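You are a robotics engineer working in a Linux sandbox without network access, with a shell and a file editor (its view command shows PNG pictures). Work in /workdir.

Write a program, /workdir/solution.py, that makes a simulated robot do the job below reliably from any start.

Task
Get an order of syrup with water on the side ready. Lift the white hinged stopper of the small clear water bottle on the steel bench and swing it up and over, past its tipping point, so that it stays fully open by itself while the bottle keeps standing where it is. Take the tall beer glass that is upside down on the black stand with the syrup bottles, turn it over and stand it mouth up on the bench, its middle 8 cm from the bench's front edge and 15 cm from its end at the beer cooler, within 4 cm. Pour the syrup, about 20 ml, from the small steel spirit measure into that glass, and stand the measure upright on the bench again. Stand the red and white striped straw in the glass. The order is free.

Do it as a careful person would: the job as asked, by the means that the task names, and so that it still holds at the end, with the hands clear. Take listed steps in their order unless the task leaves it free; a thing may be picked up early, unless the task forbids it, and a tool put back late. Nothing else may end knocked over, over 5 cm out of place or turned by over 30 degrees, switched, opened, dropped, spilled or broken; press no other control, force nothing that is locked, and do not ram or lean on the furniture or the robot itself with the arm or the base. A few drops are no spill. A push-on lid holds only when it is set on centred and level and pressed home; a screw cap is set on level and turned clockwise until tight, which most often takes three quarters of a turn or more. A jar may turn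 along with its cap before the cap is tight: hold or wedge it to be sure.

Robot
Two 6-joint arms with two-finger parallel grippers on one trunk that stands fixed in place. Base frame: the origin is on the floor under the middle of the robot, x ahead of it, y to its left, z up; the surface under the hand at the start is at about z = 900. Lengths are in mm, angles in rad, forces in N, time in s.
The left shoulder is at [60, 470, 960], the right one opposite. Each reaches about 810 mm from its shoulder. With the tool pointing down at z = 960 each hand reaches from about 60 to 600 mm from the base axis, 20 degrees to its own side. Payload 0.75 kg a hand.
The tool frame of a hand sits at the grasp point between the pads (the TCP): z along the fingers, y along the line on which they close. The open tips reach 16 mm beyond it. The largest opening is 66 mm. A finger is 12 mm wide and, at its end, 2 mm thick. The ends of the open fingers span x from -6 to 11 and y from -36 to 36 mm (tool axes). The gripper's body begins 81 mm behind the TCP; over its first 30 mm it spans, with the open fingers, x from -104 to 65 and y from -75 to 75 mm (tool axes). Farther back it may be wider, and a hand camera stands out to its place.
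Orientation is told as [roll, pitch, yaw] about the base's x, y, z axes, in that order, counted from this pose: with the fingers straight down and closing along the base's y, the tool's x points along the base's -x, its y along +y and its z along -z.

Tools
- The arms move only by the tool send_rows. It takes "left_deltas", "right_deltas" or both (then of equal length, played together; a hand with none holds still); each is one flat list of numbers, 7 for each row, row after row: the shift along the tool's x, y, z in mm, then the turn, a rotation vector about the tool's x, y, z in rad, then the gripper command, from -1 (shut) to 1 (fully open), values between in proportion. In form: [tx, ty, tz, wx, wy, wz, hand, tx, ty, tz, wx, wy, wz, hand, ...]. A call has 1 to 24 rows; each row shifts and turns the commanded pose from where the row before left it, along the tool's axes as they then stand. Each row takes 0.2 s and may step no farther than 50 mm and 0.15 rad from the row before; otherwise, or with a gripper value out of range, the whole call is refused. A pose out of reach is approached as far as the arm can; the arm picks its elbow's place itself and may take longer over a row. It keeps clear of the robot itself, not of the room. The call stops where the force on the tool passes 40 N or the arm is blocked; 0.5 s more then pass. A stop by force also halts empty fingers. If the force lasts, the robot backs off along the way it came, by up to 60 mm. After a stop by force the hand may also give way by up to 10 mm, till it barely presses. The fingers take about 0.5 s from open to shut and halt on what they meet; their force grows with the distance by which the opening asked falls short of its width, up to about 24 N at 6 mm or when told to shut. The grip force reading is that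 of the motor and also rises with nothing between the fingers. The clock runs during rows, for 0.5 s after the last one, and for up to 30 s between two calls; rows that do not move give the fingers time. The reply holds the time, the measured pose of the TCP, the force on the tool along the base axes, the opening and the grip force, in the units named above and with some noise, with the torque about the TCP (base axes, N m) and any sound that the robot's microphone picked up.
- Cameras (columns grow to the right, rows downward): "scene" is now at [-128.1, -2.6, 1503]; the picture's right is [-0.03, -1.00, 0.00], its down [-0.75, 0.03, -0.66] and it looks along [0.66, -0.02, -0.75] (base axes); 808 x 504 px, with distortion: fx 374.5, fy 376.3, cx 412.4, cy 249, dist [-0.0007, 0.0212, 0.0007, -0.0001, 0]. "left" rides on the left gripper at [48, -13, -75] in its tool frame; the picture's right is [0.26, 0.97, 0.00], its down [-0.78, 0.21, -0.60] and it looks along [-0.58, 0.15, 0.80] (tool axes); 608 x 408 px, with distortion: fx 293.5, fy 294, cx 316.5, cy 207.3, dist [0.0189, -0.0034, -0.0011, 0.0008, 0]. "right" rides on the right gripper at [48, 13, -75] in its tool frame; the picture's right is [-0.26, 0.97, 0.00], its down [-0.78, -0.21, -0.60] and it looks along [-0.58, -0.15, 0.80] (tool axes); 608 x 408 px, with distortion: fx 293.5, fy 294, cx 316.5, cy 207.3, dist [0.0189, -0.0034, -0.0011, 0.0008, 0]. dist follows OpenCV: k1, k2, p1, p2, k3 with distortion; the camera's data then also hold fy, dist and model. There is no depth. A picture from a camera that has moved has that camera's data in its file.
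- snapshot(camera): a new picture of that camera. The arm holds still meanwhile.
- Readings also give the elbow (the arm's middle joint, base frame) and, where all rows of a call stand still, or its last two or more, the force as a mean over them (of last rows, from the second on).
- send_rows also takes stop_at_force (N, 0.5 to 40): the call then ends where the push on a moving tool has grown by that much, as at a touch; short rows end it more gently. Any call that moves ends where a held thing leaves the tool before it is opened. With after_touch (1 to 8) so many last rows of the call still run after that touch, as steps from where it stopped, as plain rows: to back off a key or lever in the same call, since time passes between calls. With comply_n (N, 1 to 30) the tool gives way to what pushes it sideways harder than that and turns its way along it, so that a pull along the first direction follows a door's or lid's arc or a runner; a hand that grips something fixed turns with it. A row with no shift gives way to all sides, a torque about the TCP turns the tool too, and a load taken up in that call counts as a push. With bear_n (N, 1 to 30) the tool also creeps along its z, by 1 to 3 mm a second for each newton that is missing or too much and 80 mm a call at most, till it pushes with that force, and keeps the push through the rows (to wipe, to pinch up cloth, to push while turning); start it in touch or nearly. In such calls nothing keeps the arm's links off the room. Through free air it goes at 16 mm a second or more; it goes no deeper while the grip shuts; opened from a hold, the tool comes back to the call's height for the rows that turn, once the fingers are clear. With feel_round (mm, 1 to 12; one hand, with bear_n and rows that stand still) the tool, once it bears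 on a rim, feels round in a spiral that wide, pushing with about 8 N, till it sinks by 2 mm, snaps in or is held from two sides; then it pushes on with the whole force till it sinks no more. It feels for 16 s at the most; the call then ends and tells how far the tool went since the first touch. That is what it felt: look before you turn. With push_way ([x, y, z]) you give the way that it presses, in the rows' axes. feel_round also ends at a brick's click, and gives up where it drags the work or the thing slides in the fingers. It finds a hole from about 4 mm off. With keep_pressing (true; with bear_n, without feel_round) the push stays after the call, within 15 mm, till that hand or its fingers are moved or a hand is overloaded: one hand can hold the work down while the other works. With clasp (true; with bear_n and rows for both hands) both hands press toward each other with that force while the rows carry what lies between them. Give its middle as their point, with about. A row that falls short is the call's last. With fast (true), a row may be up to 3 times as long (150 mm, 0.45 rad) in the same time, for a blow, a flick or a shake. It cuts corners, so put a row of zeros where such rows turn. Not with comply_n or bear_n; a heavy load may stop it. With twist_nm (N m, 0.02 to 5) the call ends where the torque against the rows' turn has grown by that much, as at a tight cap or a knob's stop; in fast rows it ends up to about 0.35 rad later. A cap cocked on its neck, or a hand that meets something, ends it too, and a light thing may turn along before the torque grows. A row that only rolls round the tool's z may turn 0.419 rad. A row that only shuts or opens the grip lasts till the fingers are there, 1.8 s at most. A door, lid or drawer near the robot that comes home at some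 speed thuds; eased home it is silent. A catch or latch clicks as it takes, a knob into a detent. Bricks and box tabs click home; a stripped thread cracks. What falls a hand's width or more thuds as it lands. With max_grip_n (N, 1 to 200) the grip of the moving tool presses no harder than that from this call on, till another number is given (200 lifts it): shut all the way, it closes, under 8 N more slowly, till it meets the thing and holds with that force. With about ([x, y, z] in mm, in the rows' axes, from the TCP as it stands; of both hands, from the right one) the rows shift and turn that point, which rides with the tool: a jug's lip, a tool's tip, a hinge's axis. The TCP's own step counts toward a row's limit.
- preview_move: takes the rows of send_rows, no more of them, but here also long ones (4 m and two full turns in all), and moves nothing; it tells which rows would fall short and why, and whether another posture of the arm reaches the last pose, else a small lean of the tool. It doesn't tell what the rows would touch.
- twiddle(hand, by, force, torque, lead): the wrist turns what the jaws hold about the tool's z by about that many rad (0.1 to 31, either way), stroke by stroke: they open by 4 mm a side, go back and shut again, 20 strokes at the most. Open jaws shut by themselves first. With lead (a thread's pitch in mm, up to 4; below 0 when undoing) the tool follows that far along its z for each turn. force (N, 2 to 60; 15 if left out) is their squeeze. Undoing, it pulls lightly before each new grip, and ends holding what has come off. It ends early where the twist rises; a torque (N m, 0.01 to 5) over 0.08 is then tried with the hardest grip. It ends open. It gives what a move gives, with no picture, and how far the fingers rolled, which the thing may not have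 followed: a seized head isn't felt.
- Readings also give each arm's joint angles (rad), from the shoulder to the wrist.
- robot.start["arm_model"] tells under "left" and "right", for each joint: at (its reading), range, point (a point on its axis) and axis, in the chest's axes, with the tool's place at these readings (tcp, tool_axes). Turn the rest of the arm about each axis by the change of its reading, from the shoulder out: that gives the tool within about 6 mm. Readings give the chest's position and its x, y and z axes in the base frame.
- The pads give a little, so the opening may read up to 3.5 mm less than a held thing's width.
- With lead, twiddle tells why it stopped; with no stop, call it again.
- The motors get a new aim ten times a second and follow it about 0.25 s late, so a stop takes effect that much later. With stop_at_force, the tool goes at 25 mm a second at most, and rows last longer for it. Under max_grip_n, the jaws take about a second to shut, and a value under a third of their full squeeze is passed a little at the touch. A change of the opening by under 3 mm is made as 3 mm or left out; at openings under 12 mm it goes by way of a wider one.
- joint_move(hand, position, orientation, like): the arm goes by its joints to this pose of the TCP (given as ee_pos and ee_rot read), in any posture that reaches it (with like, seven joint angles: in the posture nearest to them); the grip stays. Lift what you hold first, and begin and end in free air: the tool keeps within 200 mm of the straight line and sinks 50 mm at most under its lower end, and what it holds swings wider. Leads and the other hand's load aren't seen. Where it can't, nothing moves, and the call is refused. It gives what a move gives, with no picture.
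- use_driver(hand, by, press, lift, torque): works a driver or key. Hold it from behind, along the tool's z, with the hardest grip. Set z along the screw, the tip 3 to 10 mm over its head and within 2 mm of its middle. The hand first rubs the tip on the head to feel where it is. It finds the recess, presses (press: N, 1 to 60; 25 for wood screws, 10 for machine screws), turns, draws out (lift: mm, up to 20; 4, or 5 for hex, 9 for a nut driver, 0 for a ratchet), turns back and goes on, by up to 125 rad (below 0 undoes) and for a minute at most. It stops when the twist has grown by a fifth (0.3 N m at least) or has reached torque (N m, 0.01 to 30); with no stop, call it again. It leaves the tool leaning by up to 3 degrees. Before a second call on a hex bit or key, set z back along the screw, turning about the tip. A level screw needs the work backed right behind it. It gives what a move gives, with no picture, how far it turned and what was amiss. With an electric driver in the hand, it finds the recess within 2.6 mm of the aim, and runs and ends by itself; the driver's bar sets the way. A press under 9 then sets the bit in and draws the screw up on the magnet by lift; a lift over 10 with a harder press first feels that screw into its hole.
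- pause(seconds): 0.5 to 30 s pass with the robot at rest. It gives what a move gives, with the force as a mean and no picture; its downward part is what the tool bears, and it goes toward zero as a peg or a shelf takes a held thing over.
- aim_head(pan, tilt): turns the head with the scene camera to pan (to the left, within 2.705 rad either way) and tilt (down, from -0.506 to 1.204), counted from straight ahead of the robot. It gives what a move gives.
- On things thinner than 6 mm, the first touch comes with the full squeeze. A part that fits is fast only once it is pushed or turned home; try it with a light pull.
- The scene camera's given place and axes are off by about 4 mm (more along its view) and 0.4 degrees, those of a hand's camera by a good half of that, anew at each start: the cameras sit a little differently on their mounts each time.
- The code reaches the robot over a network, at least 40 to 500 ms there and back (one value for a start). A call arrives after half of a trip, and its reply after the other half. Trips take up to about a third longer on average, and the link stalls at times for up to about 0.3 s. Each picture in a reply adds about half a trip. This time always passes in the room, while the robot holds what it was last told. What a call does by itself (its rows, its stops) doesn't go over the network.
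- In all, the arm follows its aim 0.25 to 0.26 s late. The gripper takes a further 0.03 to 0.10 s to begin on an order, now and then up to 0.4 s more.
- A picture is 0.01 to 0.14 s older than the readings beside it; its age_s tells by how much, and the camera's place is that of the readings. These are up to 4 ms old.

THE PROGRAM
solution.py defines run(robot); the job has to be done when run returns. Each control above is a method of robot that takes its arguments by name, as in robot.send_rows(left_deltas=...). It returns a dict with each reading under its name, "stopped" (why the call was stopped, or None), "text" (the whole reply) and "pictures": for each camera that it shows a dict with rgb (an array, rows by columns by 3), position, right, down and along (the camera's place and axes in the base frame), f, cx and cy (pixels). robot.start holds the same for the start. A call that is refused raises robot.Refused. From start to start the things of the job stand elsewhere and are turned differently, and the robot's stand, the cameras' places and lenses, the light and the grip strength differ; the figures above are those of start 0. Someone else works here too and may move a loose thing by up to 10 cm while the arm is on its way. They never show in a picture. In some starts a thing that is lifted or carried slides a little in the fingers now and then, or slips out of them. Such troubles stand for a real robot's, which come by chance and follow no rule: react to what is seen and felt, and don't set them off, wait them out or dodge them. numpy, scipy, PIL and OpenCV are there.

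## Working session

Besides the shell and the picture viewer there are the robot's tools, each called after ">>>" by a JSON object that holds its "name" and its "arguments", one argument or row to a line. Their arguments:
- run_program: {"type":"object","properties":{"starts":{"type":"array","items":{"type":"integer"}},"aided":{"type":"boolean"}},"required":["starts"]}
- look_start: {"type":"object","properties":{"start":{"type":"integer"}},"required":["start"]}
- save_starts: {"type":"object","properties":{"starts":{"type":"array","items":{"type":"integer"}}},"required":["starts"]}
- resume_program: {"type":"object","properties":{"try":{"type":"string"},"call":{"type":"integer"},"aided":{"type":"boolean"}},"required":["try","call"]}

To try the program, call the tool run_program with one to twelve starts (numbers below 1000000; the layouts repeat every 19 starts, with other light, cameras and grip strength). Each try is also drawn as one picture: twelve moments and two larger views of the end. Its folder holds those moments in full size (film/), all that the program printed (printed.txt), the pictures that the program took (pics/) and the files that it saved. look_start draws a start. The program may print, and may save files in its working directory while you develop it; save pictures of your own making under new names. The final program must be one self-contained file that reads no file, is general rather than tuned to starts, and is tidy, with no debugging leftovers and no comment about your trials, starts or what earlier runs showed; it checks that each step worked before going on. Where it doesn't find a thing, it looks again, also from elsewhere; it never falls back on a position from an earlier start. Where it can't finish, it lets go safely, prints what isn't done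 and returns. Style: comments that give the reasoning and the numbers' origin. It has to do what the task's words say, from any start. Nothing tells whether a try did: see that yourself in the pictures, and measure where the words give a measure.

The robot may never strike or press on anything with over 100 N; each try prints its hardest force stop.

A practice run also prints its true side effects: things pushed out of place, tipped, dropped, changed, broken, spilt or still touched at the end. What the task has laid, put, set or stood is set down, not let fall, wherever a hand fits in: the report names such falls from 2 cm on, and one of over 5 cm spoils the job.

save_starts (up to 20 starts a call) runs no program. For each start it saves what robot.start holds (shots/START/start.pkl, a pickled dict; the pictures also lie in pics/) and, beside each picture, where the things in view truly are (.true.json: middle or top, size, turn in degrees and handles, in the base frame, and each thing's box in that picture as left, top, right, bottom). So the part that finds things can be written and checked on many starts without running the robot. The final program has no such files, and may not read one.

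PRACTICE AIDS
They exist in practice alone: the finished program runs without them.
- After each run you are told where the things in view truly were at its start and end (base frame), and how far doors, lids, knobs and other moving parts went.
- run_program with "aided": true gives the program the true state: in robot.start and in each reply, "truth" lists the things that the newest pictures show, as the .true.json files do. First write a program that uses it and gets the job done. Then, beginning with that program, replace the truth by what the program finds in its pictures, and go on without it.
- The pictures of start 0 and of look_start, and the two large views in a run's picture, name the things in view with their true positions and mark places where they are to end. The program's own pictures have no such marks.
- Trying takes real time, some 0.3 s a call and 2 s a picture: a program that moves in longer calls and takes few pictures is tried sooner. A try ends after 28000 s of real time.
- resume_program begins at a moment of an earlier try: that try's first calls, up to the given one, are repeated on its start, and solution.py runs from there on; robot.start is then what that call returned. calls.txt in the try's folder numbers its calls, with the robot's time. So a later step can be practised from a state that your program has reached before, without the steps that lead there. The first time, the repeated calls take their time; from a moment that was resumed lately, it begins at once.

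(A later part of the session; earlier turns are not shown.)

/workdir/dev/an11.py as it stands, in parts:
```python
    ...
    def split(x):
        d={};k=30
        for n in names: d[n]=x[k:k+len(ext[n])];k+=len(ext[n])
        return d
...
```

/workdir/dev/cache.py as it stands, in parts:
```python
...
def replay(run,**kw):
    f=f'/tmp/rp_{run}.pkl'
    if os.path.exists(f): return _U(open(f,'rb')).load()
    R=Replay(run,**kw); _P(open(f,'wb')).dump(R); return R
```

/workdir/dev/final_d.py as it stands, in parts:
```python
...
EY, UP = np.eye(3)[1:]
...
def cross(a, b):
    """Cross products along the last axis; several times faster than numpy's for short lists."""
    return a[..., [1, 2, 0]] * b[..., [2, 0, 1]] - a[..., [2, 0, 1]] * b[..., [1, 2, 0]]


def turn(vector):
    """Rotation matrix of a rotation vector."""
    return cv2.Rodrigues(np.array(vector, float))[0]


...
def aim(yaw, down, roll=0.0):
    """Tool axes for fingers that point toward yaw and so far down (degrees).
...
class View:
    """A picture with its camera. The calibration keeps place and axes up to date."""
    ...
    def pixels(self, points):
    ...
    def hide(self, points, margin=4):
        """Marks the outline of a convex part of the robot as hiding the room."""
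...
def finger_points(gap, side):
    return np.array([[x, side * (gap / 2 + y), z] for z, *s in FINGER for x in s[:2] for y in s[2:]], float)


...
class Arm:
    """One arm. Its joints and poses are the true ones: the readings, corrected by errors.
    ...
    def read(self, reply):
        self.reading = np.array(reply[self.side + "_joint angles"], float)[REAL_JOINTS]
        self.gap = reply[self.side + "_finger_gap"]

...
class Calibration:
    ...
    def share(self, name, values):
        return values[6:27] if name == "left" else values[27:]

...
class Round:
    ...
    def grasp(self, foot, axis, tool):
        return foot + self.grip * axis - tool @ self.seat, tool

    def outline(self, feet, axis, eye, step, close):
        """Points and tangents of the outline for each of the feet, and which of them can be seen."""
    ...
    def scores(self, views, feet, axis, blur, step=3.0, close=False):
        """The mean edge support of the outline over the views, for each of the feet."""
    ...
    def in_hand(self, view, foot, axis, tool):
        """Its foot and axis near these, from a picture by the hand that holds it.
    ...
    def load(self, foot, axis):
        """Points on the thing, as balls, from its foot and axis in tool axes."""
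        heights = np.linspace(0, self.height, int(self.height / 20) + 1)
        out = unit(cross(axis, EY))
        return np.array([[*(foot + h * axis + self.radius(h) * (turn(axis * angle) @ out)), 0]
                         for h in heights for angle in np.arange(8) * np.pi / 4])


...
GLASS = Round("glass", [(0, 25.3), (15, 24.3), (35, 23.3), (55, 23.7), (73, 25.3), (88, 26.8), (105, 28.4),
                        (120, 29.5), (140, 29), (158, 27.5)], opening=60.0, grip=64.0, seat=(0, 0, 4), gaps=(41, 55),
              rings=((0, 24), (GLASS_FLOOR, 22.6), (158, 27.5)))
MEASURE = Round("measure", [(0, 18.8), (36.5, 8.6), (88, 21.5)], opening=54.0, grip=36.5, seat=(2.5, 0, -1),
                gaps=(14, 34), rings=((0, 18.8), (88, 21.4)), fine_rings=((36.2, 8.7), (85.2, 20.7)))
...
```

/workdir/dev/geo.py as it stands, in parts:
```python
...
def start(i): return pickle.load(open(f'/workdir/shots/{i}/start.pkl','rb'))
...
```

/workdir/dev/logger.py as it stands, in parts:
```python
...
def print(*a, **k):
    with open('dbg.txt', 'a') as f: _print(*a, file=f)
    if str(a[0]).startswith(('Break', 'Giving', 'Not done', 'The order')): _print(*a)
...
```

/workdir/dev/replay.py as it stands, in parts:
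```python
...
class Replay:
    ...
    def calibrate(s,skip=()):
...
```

View /workdir/pics/a.png

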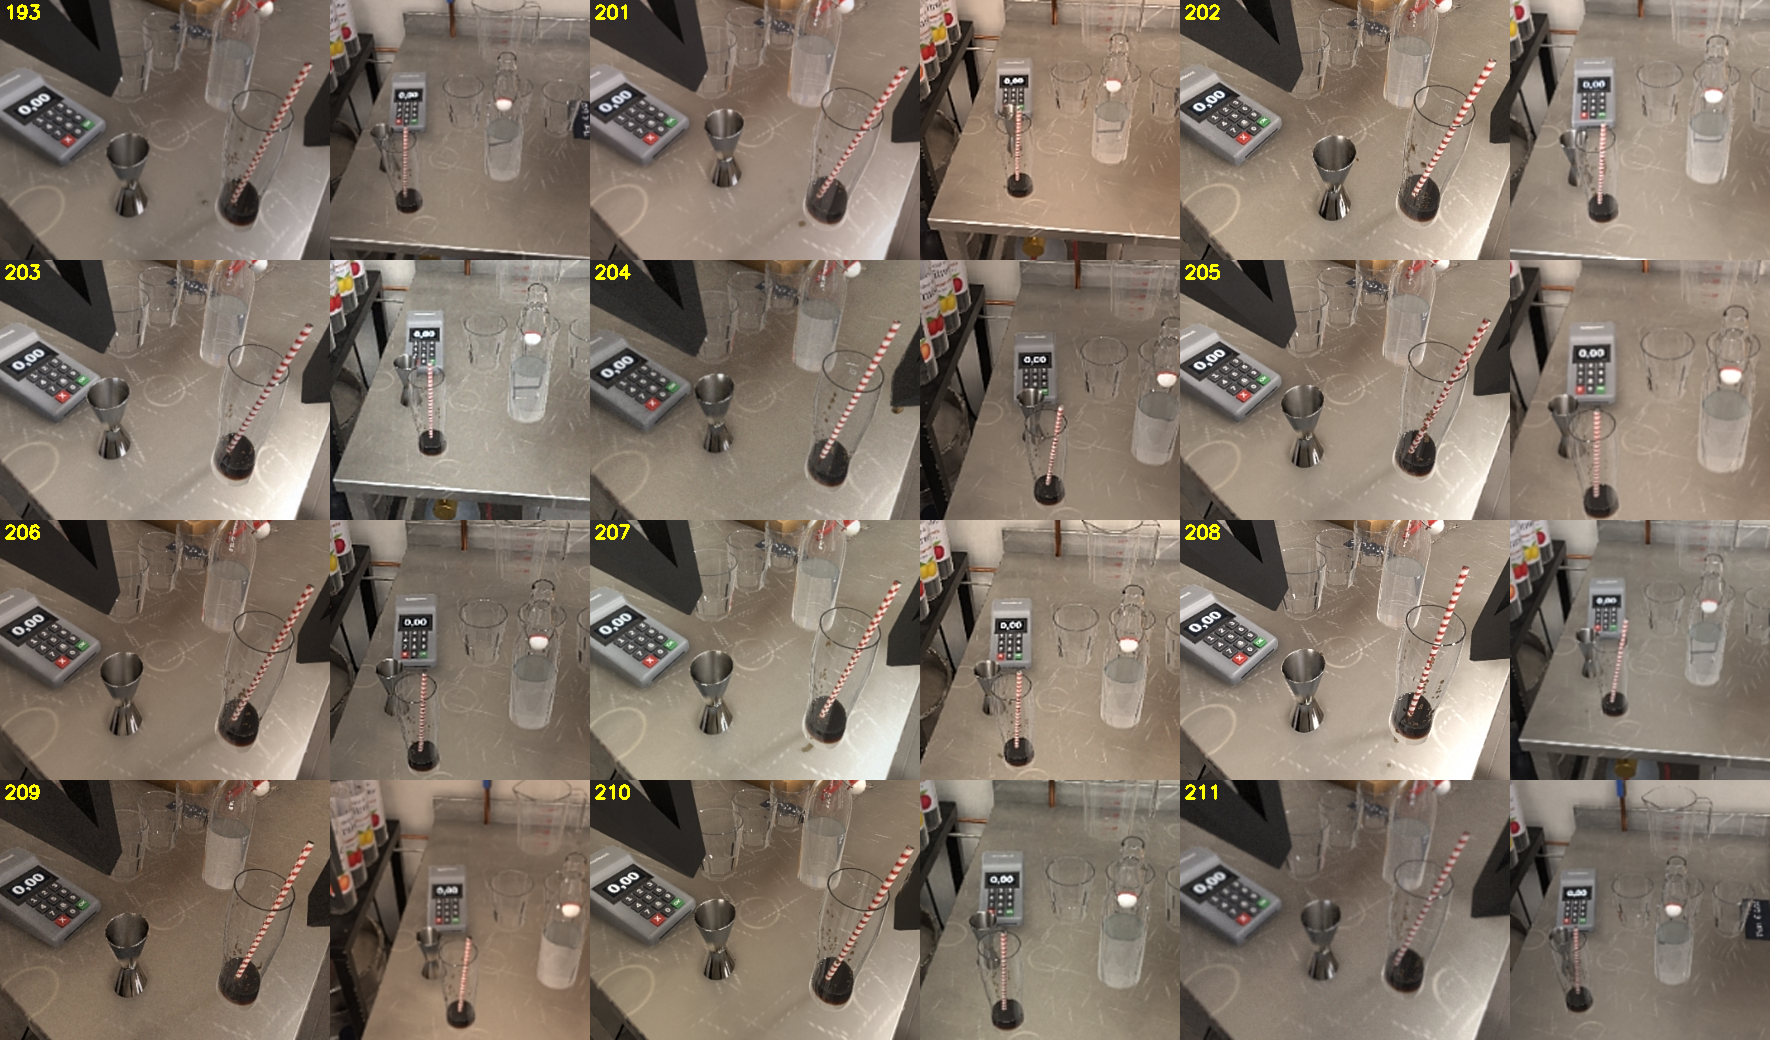

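```bash
cd /workdir/runs; python3 - <<'EOF'
import cv2,numpy as np
fs=['037_start204/pics/%03d_left.png'%k for k in (148,153,155,162,167,169,175,180,182,184,188,196)]+['037_start211/pics/%03d_left.png'%k for k in (108,111,112,122)]
ims=[]
for f in fs:
    i=cv2.resize(cv2.imread(f),(426,286)); cv2.putText(i,f[9:12]+' '+f[18:21],(4,20),0,.7,(0,255,255),2); ims.append(i)
cv2.imwrite('/workdir/pics/a.png',np.vstack([np.hstack(ims[k:k+4]) for k in range(0,16,4)]))
EOF
```

```text
(no output)
```

View /workdir/pics/a.png

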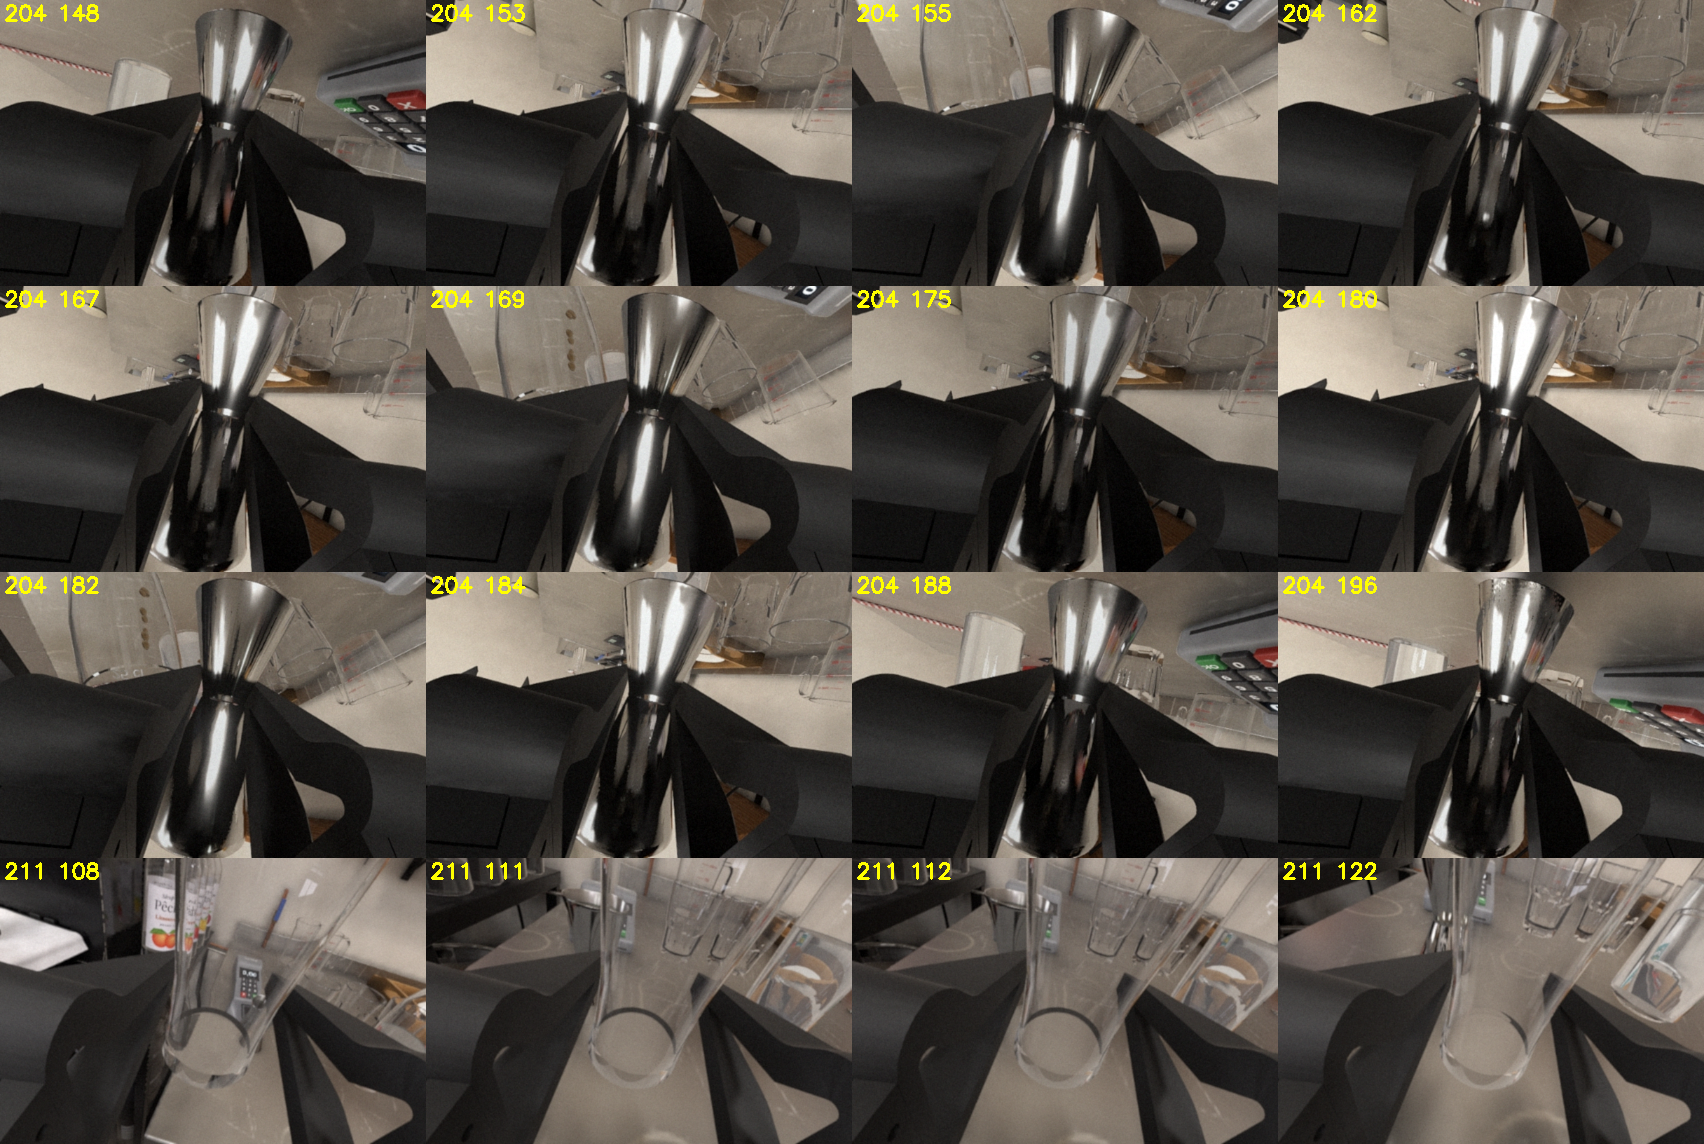

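```bash
cd /workdir/dev; cat /workdir/runs/037_start204/pics/153_left.json; ls /workdir/runs | cut -c1-3 | uniq -c | tail -12; cat > ih_data.py <<'EOF'
# collects the left camera's in-hand pictures of the recorded tries, in tool axes
import glob,pickle,sys,os,json
src='\n'.join(l for f in sorted(glob.glob('/workdir/dev/parts/*.py')) for l in open(f).read().split('\n') if not l.endswith('#D'))
exec(compile(src,'solution','exec'))
from PIL import Image
from geo import start
np.set_printoptions(precision=1,suppress=True,linewidth=200)
class R: start=start(0)
A=Arm(R,'left')
def tool_view(png,gap):
    p=json.load(open(png[:-4]+'.json')); p['rgb']=np.array(Image.open(png).convert('RGB'))
    v=View('left',p); v.tool=v.told_axes@A.mount_axes.T; v.tcp=v.told_place-v.tool@A.mount_place
    v.place,v.axes=A.mount_place,A.mount_axes
    for side in(-1,1): v.hide(finger_points(gap,side))
    return v
def nominal(th,kind):
    tool={'m':aim(0,33),'g':aim(0,4,180)}[kind]; p,t=th.grasp(np.zeros(3),UP,tool)
    return t.T@(-p),t.T@UP
KIND={'m':(MEASURE,23),'g':(GLASS,47)}
if __name__=='__main__':
    out={}
    for d in sys.argv[2:]:
        rows=[]
        for png in sorted(glob.glob(d+'/pics/*_left.png'))[8:]:
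            r=[]
            for k,(th,gap) in KIND.items():
                v=tool_view(png,gap); f,a=nominal(th,k)
                g=np.array([(x,0,z) for x in np.arange(-9,9,1.2) for z in range(-6,7,2)])
                r.append(max(th.scores([v],f+g+th.grip*(a-n),n,2.0,close=True).max() for an in(-9,-6,-3,0,3,6,9) for n in[turn(np.radians(an)*EY)@a]))
            rows.append((os.path.basename(png)[:3],*r,np.degrees(np.arcsin(-v.tool[2,2])),v.tcp[2]))
        out[d]=rows
    pickle.dump(out,open(sys.argv[1],'wb'))
EOF
time python3 ih_data.py /tmp/x.pkl /workdir/runs/037_start204; python3 -c "
import pickle
for d,r in pickle.load(open('/tmp/x.pkl','rb')).items():
    print(' | '.join('%s %.2f %.2f %.0f'%x[:4] for x in r))"
```

```text
{"position": [313.4, 189.4, 1120.7], "right": [0.8856, 0.4308, -0.1737], "down": [0.1149, 0.159, 0.9806], "along": [0.4501, -0.8884, 0.0913], "f": 293.5, "cx": 316.5, "cy": 207.3, "fy": 294.0, "dist": [0.0189, -0.0034, -0.0011, 0.0008, 0], "model": "radial", "age_s": 0.035}      1 023
      4 024
     12 025
     12 026
     12 027
     12 028
      1 029
     12 033
     12 034
     10 035
      4 036
     12 037
087 0.06 0.02 67 | 092 0.13 0.15 35 | 096 0.10 0.15 -3 | 107 0.09 0.38 1 | 110 0.06 0.37 5 | 112 0.08 0.37 4 | 122 0.08 0.36 4 | 130 0.07 0.03 67 | 135 0.04 0.06 33 | 142 -0.01 0.02 32 | 148 0.18 0.06 33 | 153 0.21 0.04 31 | 155 0.23 0.06 49 | 162 0.23 0.04 33 | 167 0.24 0.05 30 | 169 0.21 0.07 49 | 175 0.24 0.06 29 | 180 0.23 0.05 29 | 182 0.23 0.08 47 | 184 0.23 0.06 29 | 188 0.20 0.06 29 | 196 0.21 0.09 29 | 208 0.07 0.03 67 | 213 0.04 0.04 33 | 216 -0.00 0.02 33 | 222 0.23 0.09 33 | 227 0.24 0.08 31 | 229 0.30 0.11 51 | 236 0.24 0.08 32 | 239 0.23 0.09 31 | 245 0.23 0.12 31 | 253 0.08 0.04 67 | 271 0.16 0.07 49 | 279 0.15 0.07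 49 | 290 0.08 0.02 67
real	0m5.247s
user	0m4.781s
sys	0m0.493s
```

```bash
cd /workdir/dev; cat > ih_run.py <<'EOF'
from ih_data import *
out={}
for d in sys.argv[2:]:
    state=None; rows=[]
    for png in sorted(glob.glob(d+'/pics/*_left.png'))[8:]:
        best=None
        for k,(th,gap) in KIND.items():
            v=tool_view(png,gap); f0,a0=nominal(th,k)
            if np.degrees(np.arcsin(-v.tool[2,2]))>62: continue
            f,a=state[1:] if state and state[0]==k else (f0,a0)
            f,a=th.in_hand(v,f,a,np.eye(3)); f=f*[1,0,1]
            s=max(th.scores([v],f+np.array([[0,y,0] for y in np.arange(-2,2.1,.5)]),a,1.0,close=True))
            if s>{'m':.26,'g':.3}[k] and (best is None or s>best[0]): best=s,k,f,a,(f+th.grip*a-f0-th.grip*a0),np.degrees(np.arctan2(cross(a0,a)[1],a0@a))
        state=best[1:4] if best else None
        if best: rows.append((png,*best))
    out[d]=rows
    print(d[-12:],' '.join('%s%s(%.0f,%.0f,%.0f°)'%(r[0][-12:-9],r[2],r[5][0],r[5][2],r[6]) for r in rows),flush=True)
pickle.dump(out,open(sys.argv[1],'wb'))
EOF
time python3 ih_run.py /tmp/x.pkl /workdir/runs/037_start204 /workdir/runs/037_start211
```

```text
037_start204 096g(-2,9,40°) 107g(-7,4,0°) 110g(-7,4,-0°) 112g(-7,4,-0°) 122g(-7,4,-0°) 148m(1,-2,1°) 153m(1,-2,2°) 155m(2,-2,1°) 162m(2,-2,2°) 167m(2,-2,3°) 169m(2,2,3°) 175m(2,-2,3°) 180m(2,-2,3°) 182m(2,3,4°) 184m(2,-3,4°) 188m(2,-2,4°) 196m(2,-3,4°) 222m(1,-0,1°) 227m(1,0,0°) 229m(1,0,-0°) 236m(1,0,1°) 239m(1,-0,2°) 245m(1,0,2°) 279m(5,1,28°)
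037_start211 097g(-3,8,41°) 108g(3,12,48°) 111g(3,12,49°) 112g(3,12,48°) 139m(-22,1,12°) 170m(-0,-5,6°) 201m(7,5,31°)
real	3m24.589s
user	3m12.335s
sys	0m16.481s
```

```bash
cd /workdir/dev; cat > ih_run.py <<'EOF'
from ih_data import *
cv2.setNumThreads(1)
def segments(d):
    P=[(int(os.path.basename(f)[:3]),os.path.basename(f)[4],f) for f in sorted(glob.glob(d+'/pics/*.png'))[3:]]
    cuts=[i for i in range(len(P)-2) if [p[1] for p in P[i:i+3]]==['s','l','r'] and P[i+2][0]==P[i][0]+2]
    for a,b in zip(cuts,cuts[1:]):
        seg=P[a+3:b]; c=''.join(p[1] for p in seg); L=[p[2] for p in seg if p[1]=='l']
        if set(c)=={'l'} and len(c)>=5:
            pitch=[np.degrees(np.arcsin(-tool_view(f,47).tool[2,2])) for f in L]
            k=[i for i,p in enumerate(pitch) if abs(p+4)<2.5 and i>0 and abs(pitch[i-1]-35)<4]
            if k and L[k[0]+1:]: yield 'g',L[k[0]+1:]
        elif c.startswith('lllsrl'): yield 'm',L[2:]
if __name__=='__main__':
  out={}
  for d in sys.argv[2:]:
    for k,L in segments(d):
        th,gap=KIND[k]; f0,a0=f,a=nominal(th,k); rows=[]
        for png in L:
            v=tool_view(png,gap); f,a=th.in_hand(v,f,a,np.eye(3)); f=f*[1,0,1]
            rows.append((png,f,a,(f+th.grip*a-f0-th.grip*a0),np.degrees(np.arctan2(cross(a0,a)[1],a0@a))))
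        out[d,k,L[0]]=rows
        print(d[-12:-9],d[-3:],k,' '.join('%.0f,%.0f,%.0f°'%(r[3][0],r[3][2],r[4]) for r in rows),flush=True)
  pickle.dump(out,open(sys.argv[1],'wb'))
EOF
export OMP_NUM_THREADS=1 OPENBLAS_NUM_THREADS=1; (timeout 570 python3 ih_run.py /tmp/ih_a.pkl /workdir/runs/037_* > /tmp/ih_a.txt 2>&1) & timeout 570 python3 ih_run.py /tmp/ih_b.pkl /workdir/runs/034_* > /tmp/ih_b.txt 2>&1; wait; cat /tmp/ih_a.txt /tmp/ih_b.txt | sed 's/-0\([,°]\)/0\1/g' | sort -k3,3 -s
```

```text
037 201 g 0,3,-2° -4,2,2° -6,3,2° -2,2,0°
037 202 g -13,6,1° -12,5,1° -10,4,1° -8,3,0°
037 203 g -3,1,0° -5,2,0° -5,1,0°
037 204 g -5,4,-1° -5,3,-1° -5,4,-1° -6,4,-1°
037 205 g -4,2,-1° -4,0,1° -4,-1,0°
037 206 g 22,4,-3° 23,4,-3° 23,4,-3°
037 207 g -3,-1,0° -3,0,0° -2,-1,0°
037 208 g -34,-19,33° -28,-24,34° -28,-25,35°
037 209 g -11,3,0° -8,4,1° -7,2,-2° -9,2,-2°
037 211 g 7,7,2° 10,5,2° 13,4,-2° 16,0,1°
034 189 g -3,5,-1° -2,5,-1° -1,8,-6°
034 190 g -7,2,-1° -7,3,-1° -8,3,-1°
034 192 g -2,2,0° -5,5,-2° -4,8,-5°
034 195 g -6,4,0° -6,4,0° -6,5,-1°
034 197 g -5,1,0° -5,1,0° -5,1,0°
034 198 g -3,2,-2° -3,1,-2° -3,1,-2°
037 193 m -1,3,-8° -2,1,2° -1,1,5° -2,1,4° 0,0,4° -2,1,3° -2,2,0° -2,2,2°
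037 201 m 0,-1,1° -1,-1,2° 1,-1,6° 1,-1,6° 1,-1,6° 2,-1,5°
037 202 m -4,7,5° -10,6,0° -3,-1,-5° -3,0,-6° -10,7,-1° -13,11,-2°
037 203 m 0,-4,0° 0,-5,-3° 2,-4,3° 2,-4,5° 2,-2,6° 2,-3,4° 2,-4,5° 2,-5,9°
037 204 m 1,-2,1° 1,-2,2° 2,-2,1° 2,-2,2° 2,-2,3° 2,2,3° 2,-2,3° 2,-2,3° 2,3,4° 2,-3,4° 2,-2,4° 2,-3,4°
037 204 m 1,0,1° 1,0,0° 1,0,0° 1,0,1° 1,0,2° 1,0,2°
037 205 m -3,1,1° -3,1,2° -3,2,0° -3,1,2° -3,1,2° -3,2,1°
037 206 m -1,4,1° -1,4,1° -1,4,0° -1,4,1° -1,4,1° -1,4,1°
037 207 m 1,-1,1° 1,-3,-1° 1,-1,0° 2,-3,-1° 2,-3,-2° 2,-1,0°
037 208 m 0,0,2° 0,0,2° 0,0,3° 1,2,-8° 1,0,2° 0,-3,7°
037 209 m 0,2,-4° 0,0,-5° 0,0,-2° 0,1,-6° 1,-1,-7° 1,-1,-7°
037 210 m 2,-3,1° 2,-3,0° 3,-2,-5° 2,-4,-1° 2,-3,1° 2,-2,5°
037 211 m 0,-4,10° 0,-6,12° 0,-7,12° 0,-4,10° 1,-7,13° 0,-5,12°
034 189 m -4,3,1° -4,3,1° -2,2,6° -2,1,11° -2,2,10° -3,1,13° -3,1,14° -2,1,14° -3,1,14°
034 190 m 0,-1,0° -1,-1,0° -1,1,4° 0,-1,0° 0,-1,1° 0,-1,1°
034 191 m -1,1,-1° -1,1,0° -1,1,0° -1,1,0° -1,1,0° 0,1,0° 0,1,0° 0,1,-2°
034 192 m 1,2,1° 1,3,1° 1,2,0° 1,3,1° 2,2,1° 2,3,1°
034 193 m -1,2,-7° -2,0,2° -1,0,3° 0,-1,5° -1,0,3° -2,1,0° -1,3,-6°
034 194 m 0,0,1° 0,0,1° 0,0,0° 1,-2,-2° 1,1,4° 1,0,4° 1,1,4°
034 195 m -4,1,1° -1,1,5° -1,1,6° -1,1,5° -1,0,8° -1,-1,14° -1,-1,14° -1,-2,15°
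034 196 m -3,4,3° -2,-3,5° -2,3,3° -2,-2,6° -2,-1,4° -2,-3,7°
034 197 m -3,3,1° -3,2,2° -3,2,1° -2,0,-3° -2,3,0° -2,3,0°
034 198 m 0,1,1° 0,1,1° 0,1,0° 0,-1,-2° 0,-1,-2° 0,-1,-2°
034 199 m -1,3,1° -1,1,-3° -1,3,-1° -1,1,-2° -1,1,-2° -1,1,-2°
034 200 m -32,13,9° -41,24,34° -41,24,35° -43,32,47° -45,26,37° -41,24,35° -45,20,36°
```

```bash
cd /workdir/dev; cat > ih_show.py <<'EOF'
from ih_data import *
D={**pickle.load(open('/tmp/ih_a.pkl','rb')),**pickle.load(open('/tmp/ih_b.pkl','rb'))}
rows=[]
for a in sys.argv[1:]:
    (d,k,_),R=[(key,r) for key,r in D.items() if key[0].endswith(a[:3]) and key[1]==a[3]][0]
    idx=np.unique(np.linspace(0,len(R)-1,7).round().astype(int)); ims=[]
    for i in idx:
        png,f,ax,s,an=R[i]; th,gap=KIND[k]; v=tool_view(png,gap); im=cv2.imread(png)
        P,T,S=th.outline(f[None],ax,v.place,6.0,True)
        for u in v.pixels(P[0][S[0]]): cv2.circle(im,(int(u[0]),int(u[1])),1,(0,255,0),-1)
        im=cv2.resize(im[:,170:490],(250,319)); cv2.putText(im,'%s %s %.0f,%.0f,%.0f'%(a,png[-12:-9],s[0],s[2],an),(2,312),0,.55,(0,255,255),2); ims.append(im)
    rows.append(np.pad(np.hstack(ims),((0,0),(0,250*(7-len(ims))),(0,0))))
cv2.imwrite('/workdir/pics/a.png',np.vstack(rows))
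EOF
python3 ih_show.py 189m 195m 200m 202m
```

```text
(no output)
```

View /workdir/pics/a.png

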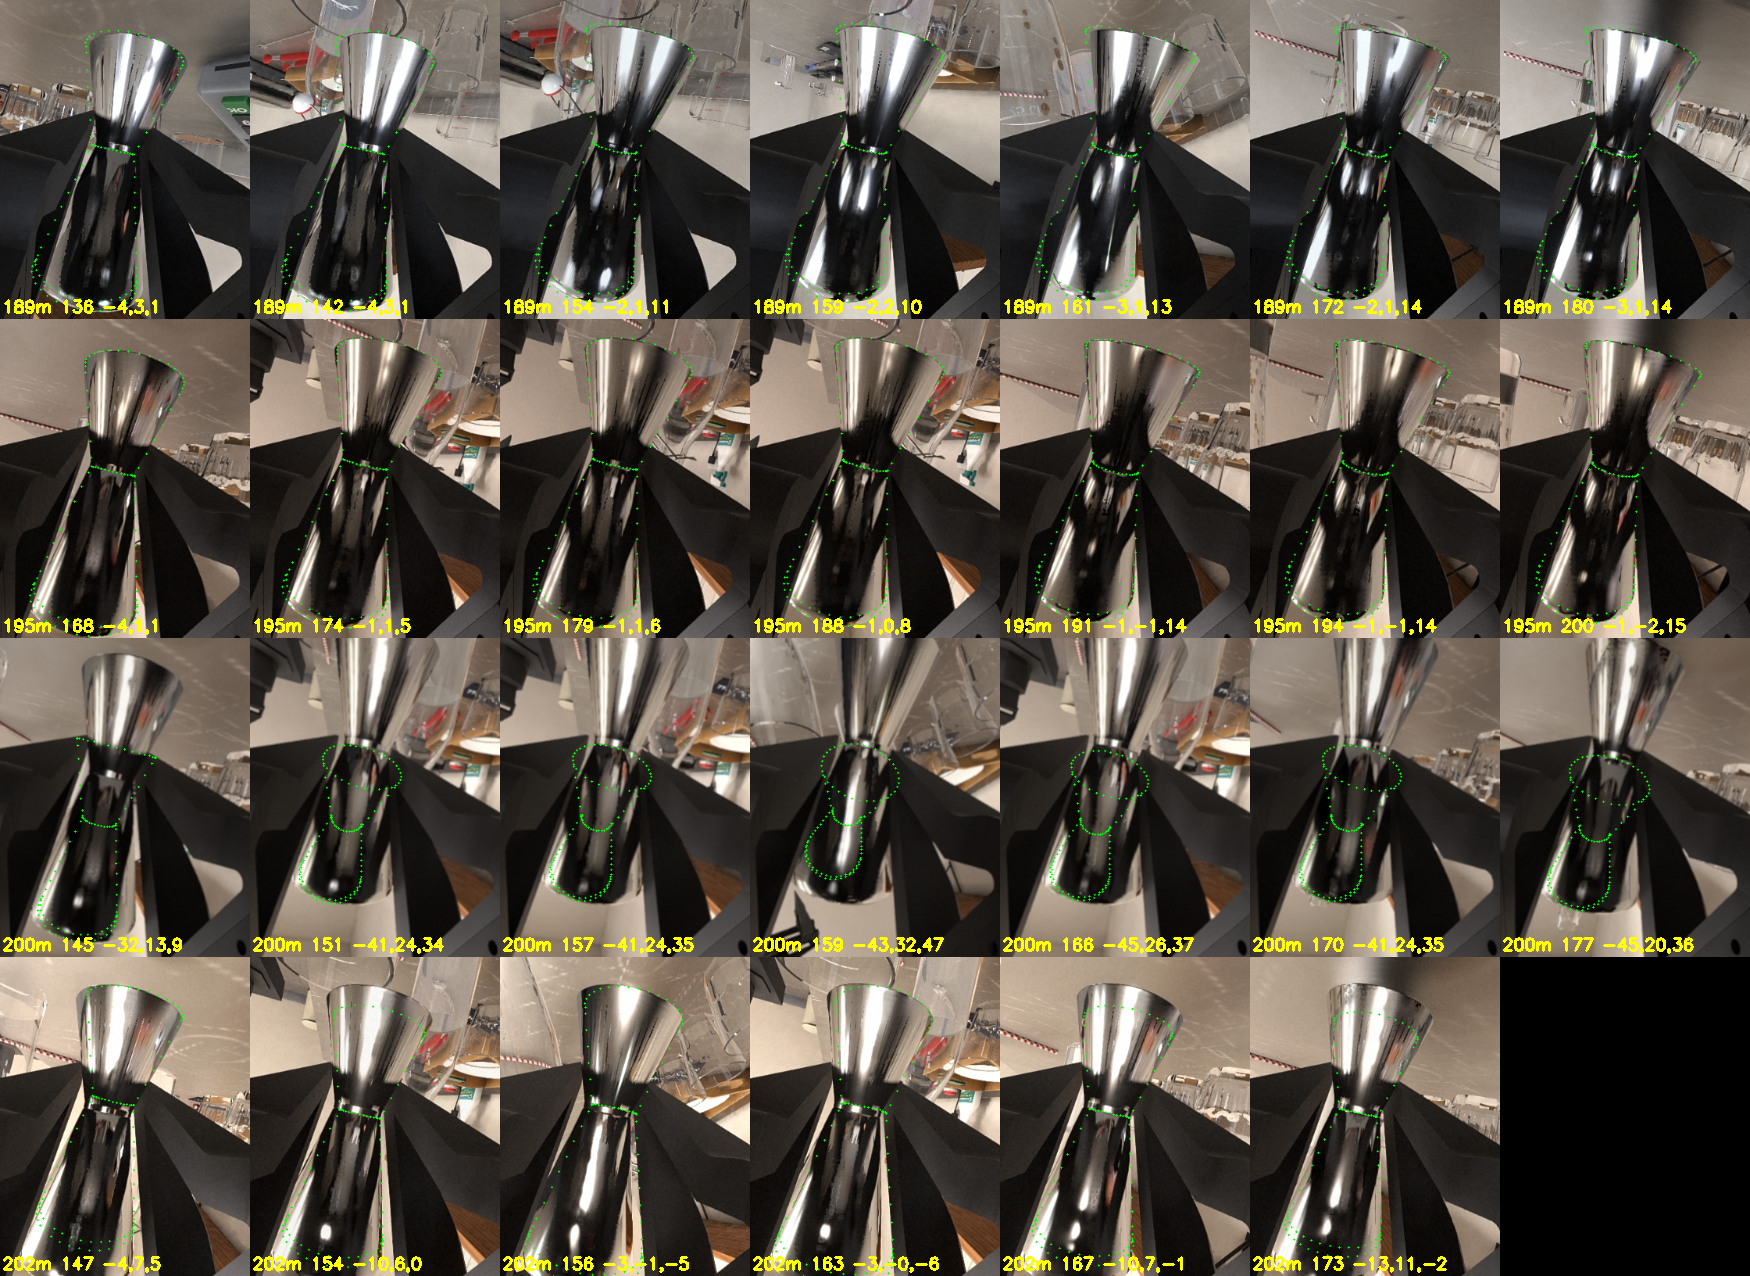

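```bash
cd /workdir/dev; cat replay.py cal_all.py; sed -n 1,200p parts/c_calib.py | grep -n "def \|mount" 
```

```text
import sys, glob, importlib.util, numpy as np, os
from geo import start, truth, loadpic
np.set_printoptions(precision=1, suppress=True, linewidth=200)
def load(path='/workdir/solution.py'):
    spec=importlib.util.spec_from_file_location('sol',path); S=importlib.util.module_from_spec(spec); spec.loader.exec_module(S); return S
class R:
    def snapshot(self,camera): return {'pictures':{camera:self.next}}
class Replay:
    def __init__(s,S,run):
        s.S=S; s.n=int(run.split('start')[1]); s.r=R(); s.r.start=start(s.n); s.job=S.Job(s.r)
        s.files=sorted(glob.glob(f'/workdir/runs/{run}/pics/*.png'))[3:]
    def take(s,f):
        S,job,r=s.S,s.job,s.r
        name=f.split('_')[-1][:-4]; r.next=loadpic(f)
        if name!='scene':
            arm=job.arms[name]; v=S.View(name,r.next); tool=v.told_axes@arm.mount_axes.T
            ps=[j for j in arm.ideal.postures(v.told_place-tool@arm.mount_place,tool) if j[4]>0]
            if ps: arm.reading=ps[0]
        return job.eyes.take(name)
    def calibrate(s,skip=()):
        S,job=s.S,s.job
        s.views=[s.take(s.files[0])]
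        job.corner=S.find_corner(s.views[0])
        job.eyes.calibration=s.cal=cal=S.Calibration(job.arms,s.views[0],job.corner)
        k=1
        while 'scene' not in s.files[k]:
            v=s.take(s.files[k]); s.views.append(v); v.file=s.files[k]
            if k not in skip: cal.add(v)
            k+=1
        s.k=k; job.corner=S.find_corner(s.views[0])
    def resid(s):
        S,cal=s.S,s.cal; place,axes=cal.camera(cal.scene,cal.values); out=[]
        for view,rays,sr,w in cal.matches:
            m=cal._misses(*cal.camera(view,cal.values),rays,S.at_height(place,sr@axes.T,S.TOP),w)
            out.append((s.views.index(view),len(rays),round(float(np.median(np.linalg.norm(m,axis=1))),2)))
        return out
if __name__=='__main__':
    S=load()
    for run,skip,pic in (('028_start174',(),'092_left.png'),('028_start174',(3,),'092_left.png')):
        p=Replay(S,run); p.calibrate(skip); print(run,skip,p.job.corner,p.resid())
        for sd in ('left','right'):
            o=p.cal.share(sd,p.cal.values); print(sd,np.degrees(o[:6]),o[6:9],np.degrees(o[9:11]),o[11:15]*100,o[15:18],np.degrees(o[18:]))
        v=p.take(f'/workdir/runs/{run}/pics/{pic}'); foot,score=S.GLASS.find([v],p.job.stand_places(),-S.UP); print(foot-p.job.corner,score)
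import sys, glob, os, replay, numpy as np, time
S=replay.load(sys.argv[1])
runs=sorted(os.path.basename(p) for g in sys.argv[3:] for p in glob.glob(f'/workdir/runs/{g}*'))
k=int(sys.argv[2])
for run in (runs if k<0 else runs[k::2]):
    t=time.time()
    p=replay.Replay(S,run); p.calibrate()
    t=time.time()-t
    # first look at the glass: first left picture that isn't part of an inspection triple
    fs=p.files[p.k:]; pic=None
    for i,f in enumerate(fs):
        if f.endswith('left.png') and 'scene' not in fs[i-1]:
            v=p.take(f); foot,score=S.GLASS.find([v],p.job.stand_places(),-S.UP)
            if score>0.38: pic=f; break
    sc=S.GLASS.find(p.views[:1],p.job.stand_places(),-S.UP)[0]
    print(run,'%.0fs'%t,'hand',(foot-p.job.corner)[:2],'scene',(sc-p.job.corner)[:2],' '.join('%d:%d/%.2f'%r for r in p.resid()),flush=True)
7:def scratches(view, grid, reach, corner):
21:    """Finds the joints' offsets and the cameras' mounts by matching the bench's scratches.
25:    from unlike postures then fix all offsets and mounts to about a millimetre.
33:    def __init__(self, arms, scene, corner):
37:    def share(self, name, values):
40:    def camera(self, view, values):
45:        return tcp + tool @ (arm.mount_place + arm.mount_axes @ own[15:18]), tool @ arm.mount_axes @ turn(own[18:])
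47:    def correct(self, view):
51:    def _compare(self, view, grid, reference, search, half=16):
65:    def _guesses(self, view, grid, reference, search=40):
92:    def _peaks(self, view, grid, reference, search):
112:    def _misses(place, axes, rays, targets, weights):
115:    def _match(self, view, guess, grid, reference):
135:    def add(self, view):
148:    def count(self, name):
151:    def _adjust(self):
152:        def residuals(values):
```

>>> {"name": "save_starts", "arguments": {
  "starts": [189,190,191,192,193,194,195,196,197,198,199,200,201,202,203,204,205,206,207,208]
}}

```text
shots/189: start.pkl, pics/000_scene.true.json, pics/000_right.true.json, pics/000_left.true.json
shots/190: start.pkl, pics/000_scene.true.json, pics/000_right.true.json, pics/000_left.true.json
shots/191: start.pkl, pics/000_scene.true.json, pics/000_right.true.json, pics/000_left.true.json
shots/192: start.pkl, pics/000_scene.true.json, pics/000_right.true.json, pics/000_left.true.json
shots/193: start.pkl, pics/000_scene.true.json, pics/000_right.true.json, pics/000_left.true.json
shots/194: start.pkl, pics/000_scene.true.json, pics/000_right.true.json, pics/000_left.true.json
shots/195: start.pkl, pics/000_scene.true.json, pics/000_right.true.json, pics/000_left.true.json
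shots/196: start.pkl, pics/000_scene.true.json, pics/000_right.true.json, pics/000_left.true.json
shots/197: start.pkl, pics/000_scene.true.json, pics/000_right.true.json, pics/000_left.true.json
shots/198: start.pkl, pics/000_scene.true.json, pics/000_right.true.json, pics/000_left.true.json
shots/199: start.pkl, pics/000_scene.true.json, pics/000_right.true.json, pics/000_left.true.json
shots/200: start.pkl, pics/000_scene.true.json, pics/000_right.true.json, pics/000_left.true.json
shots/201: start.pkl, pics/000_scene.true.json, pics/000_right.true.json, pics/000_left.true.json
shots/202: start.pkl, pics/000_scene.true.json, pics/000_right.true.json, pics/000_left.true.json
shots/203: start.pkl, pics/000_scene.true.json, pics/000_right.true.json, pics/000_left.true.json
shots/204: start.pkl, pics/000_scene.true.json, pics/000_right.true.json, pics/000_left.true.json
shots/205: start.pkl, pics/000_scene.true.json, pics/000_right.true.json, pics/000_left.true.json
shots/206: start.pkl, pics/000_scene.true.json, pics/000_right.true.json, pics/000_left.true.json
shots/207: start.pkl, pics/000_scene.true.json, pics/000_right.true.json, pics/000_left.true.json
shots/208: start.pkl, pics/000_scene.true.json, pics/000_right.true.json, pics/000_left.true.json
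```

>>> {"name": "save_starts", "arguments": {
  "starts": [178,179,180,181,182,183,184,185,186,187,188,209,210,211]
}}

```text
shots/178: start.pkl, pics/000_scene.true.json, pics/000_right.true.json, pics/000_left.true.json
shots/179: start.pkl, pics/000_scene.true.json, pics/000_right.true.json, pics/000_left.true.json
shots/180: start.pkl, pics/000_scene.true.json, pics/000_right.true.json, pics/000_left.true.json
shots/181: start.pkl, pics/000_scene.true.json, pics/000_right.true.json, pics/000_left.true.json
shots/182: start.pkl, pics/000_scene.true.json, pics/000_right.true.json, pics/000_left.true.json
shots/183: start.pkl, pics/000_scene.true.json, pics/000_right.true.json, pics/000_left.true.json
shots/184: start.pkl, pics/000_scene.true.json, pics/000_right.true.json, pics/000_left.true.json
shots/185: start.pkl, pics/000_scene.true.json, pics/000_right.true.json, pics/000_left.true.json
shots/186: start.pkl, pics/000_scene.true.json, pics/000_right.true.json, pics/000_left.true.json
shots/187: start.pkl, pics/000_scene.true.json, pics/000_right.true.json, pics/000_left.true.json
shots/188: start.pkl, pics/000_scene.true.json, pics/000_right.true.json, pics/000_left.true.json
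shots/209: start.pkl, pics/000_scene.true.json, pics/000_right.true.json, pics/000_left.true.json
shots/210: start.pkl, pics/000_scene.true.json, pics/000_right.true.json, pics/000_left.true.json
shots/211: start.pkl, pics/000_scene.true.json, pics/000_right.true.json, pics/000_left.true.json
```

```bash
cd /workdir/dev; cat > mounts.py <<'EOF'
import sys,glob,os,pickle,replay,cv2
cv2.setNumThreads(1)
S=replay.load('/workdir/dev/final_d.py'); os.makedirs('mounts',exist_ok=True)
runs=sorted(os.path.basename(p) for g in sys.argv[2:] for p in glob.glob(f'/workdir/runs/{g}*'))
for run in runs[int(sys.argv[1])::2]:
    if os.path.exists('mounts/'+run): continue
    p=replay.Replay(S,run); p.calibrate(); a=p.job.left; o=p.cal.share('left',p.cal.values)
    pickle.dump((a.mount_place+a.mount_axes@o[15:18],a.mount_axes@S.turn(o[18:]),a.mount_place,a.mount_axes),open('mounts/'+run,'wb')); print(run,o[15:18],o[18:]*57,flush=True)
EOF
export OMP_NUM_THREADS=1 OPENBLAS_NUM_THREADS=1; (python3 mounts.py 0 033 034 037 > /tmp/m_a.txt 2>&1) & python3 mounts.py 1 033 034 037 > /tmp/m_b.txt 2>&1; wait; cat /tmp/m_a.txt /tmp/m_b.txt | sort | cut -c10-
```

```text
174 [ 2.4 -0.7 -9. ] [-0.2  0.1  0. ]
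178 [ 0.   2.4 -1.8] [-0.2  0.   0. ]
179 [-0.9  0.8  3.1] [-0.3  0.1  0.1]
180 [ 0.5 -1.5 -2.7] [0.2 0.2 0.2]
181 [-0.6 -2.2 -4.8] [-0.  -0.2 -0.2]
182 [0.8 1.1 3.1] [ 0.1 -0.  -0. ]
183 [0.5 0.7 6.3] [-0.2 -0.  -0. ]
184 [ 0.6 -0.2 -2. ] [-0.1 -0.  -0. ]
185 [-0.6  0.9  1.4] [0.  0.1 0. ]
186 [ 1.9 -2.6  6.2] [0.1 0.  0. ]
187 [ 2.2 -0.6 -1.4] [-0.   0.3  0.2]
188 [ 0.8  0.  -0.2] [-0.3  0.1  0. ]
189 [-0.7 -1.2 -4.7] [-0.1  0.2  0.1]
190 [ 1.4 -1.1  2.2] [-0.  -0.1 -0.1]
191 [ 1.3  0.2 -0.1] [-0.2 -0.1 -0.1]
192 [0.1 2.  1. ] [-0.3 -0.   0. ]
193 [ 1.9  0.9 -1.3] [-0.3  0.  -0. ]
194 [ 0.2 -0.1  1.3] [-0.1 -0.  -0. ]
195 [ 1.2 -0.6 -2.1] [-0.1  0.1  0. ]
196 [ 1.3 -2.8  0.5] [-0.3  0.2  0.2]
197 [-0.1 -0.3 -0.4] [-0.   0.2  0.1]
198 [-0.7 -0.2 -0.3] [0.1 0.  0. ]
199 [-1.   0.4 -3.2] [-0.1  0.1  0.1]
200 [ 1.8  3.7 -1.2] [-0.4  0.1  0. ]
193 [ 1.9  1.  -1.7] [-0.3  0.  -0. ]
201 [ 1.1 -0.4  1.8] [ 0.1 -0.2 -0.1]
202 [ 2.5 -0.6  2.4] [-0.1  0.2  0.1]
203 [ 0.1 -0.1  2.2] [0.  0.1 0.1]
204 [0.2 0.6 1.6] [-0.2  0.1  0.1]
205 [-0.9 -2.  -1.4] [-0.2  0.1  0.1]
206 [ 0.2  0.5 -2.4] [-0.2  0.1  0. ]
207 [-1.2  0.2  1.8] [-0.1  0.   0. ]
208 [-2.9 -0.4  0.8] [-0.  -0.1 -0. ]
209 [ 2.4 -0.4  3.5] [-0.1 -0.1 -0.1]
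210 [0.3 0.5 3.8] [-0.3  0.2  0.2]
211 [-2.2 -1.9  0. ] [-0.1 -0.   0. ]
```

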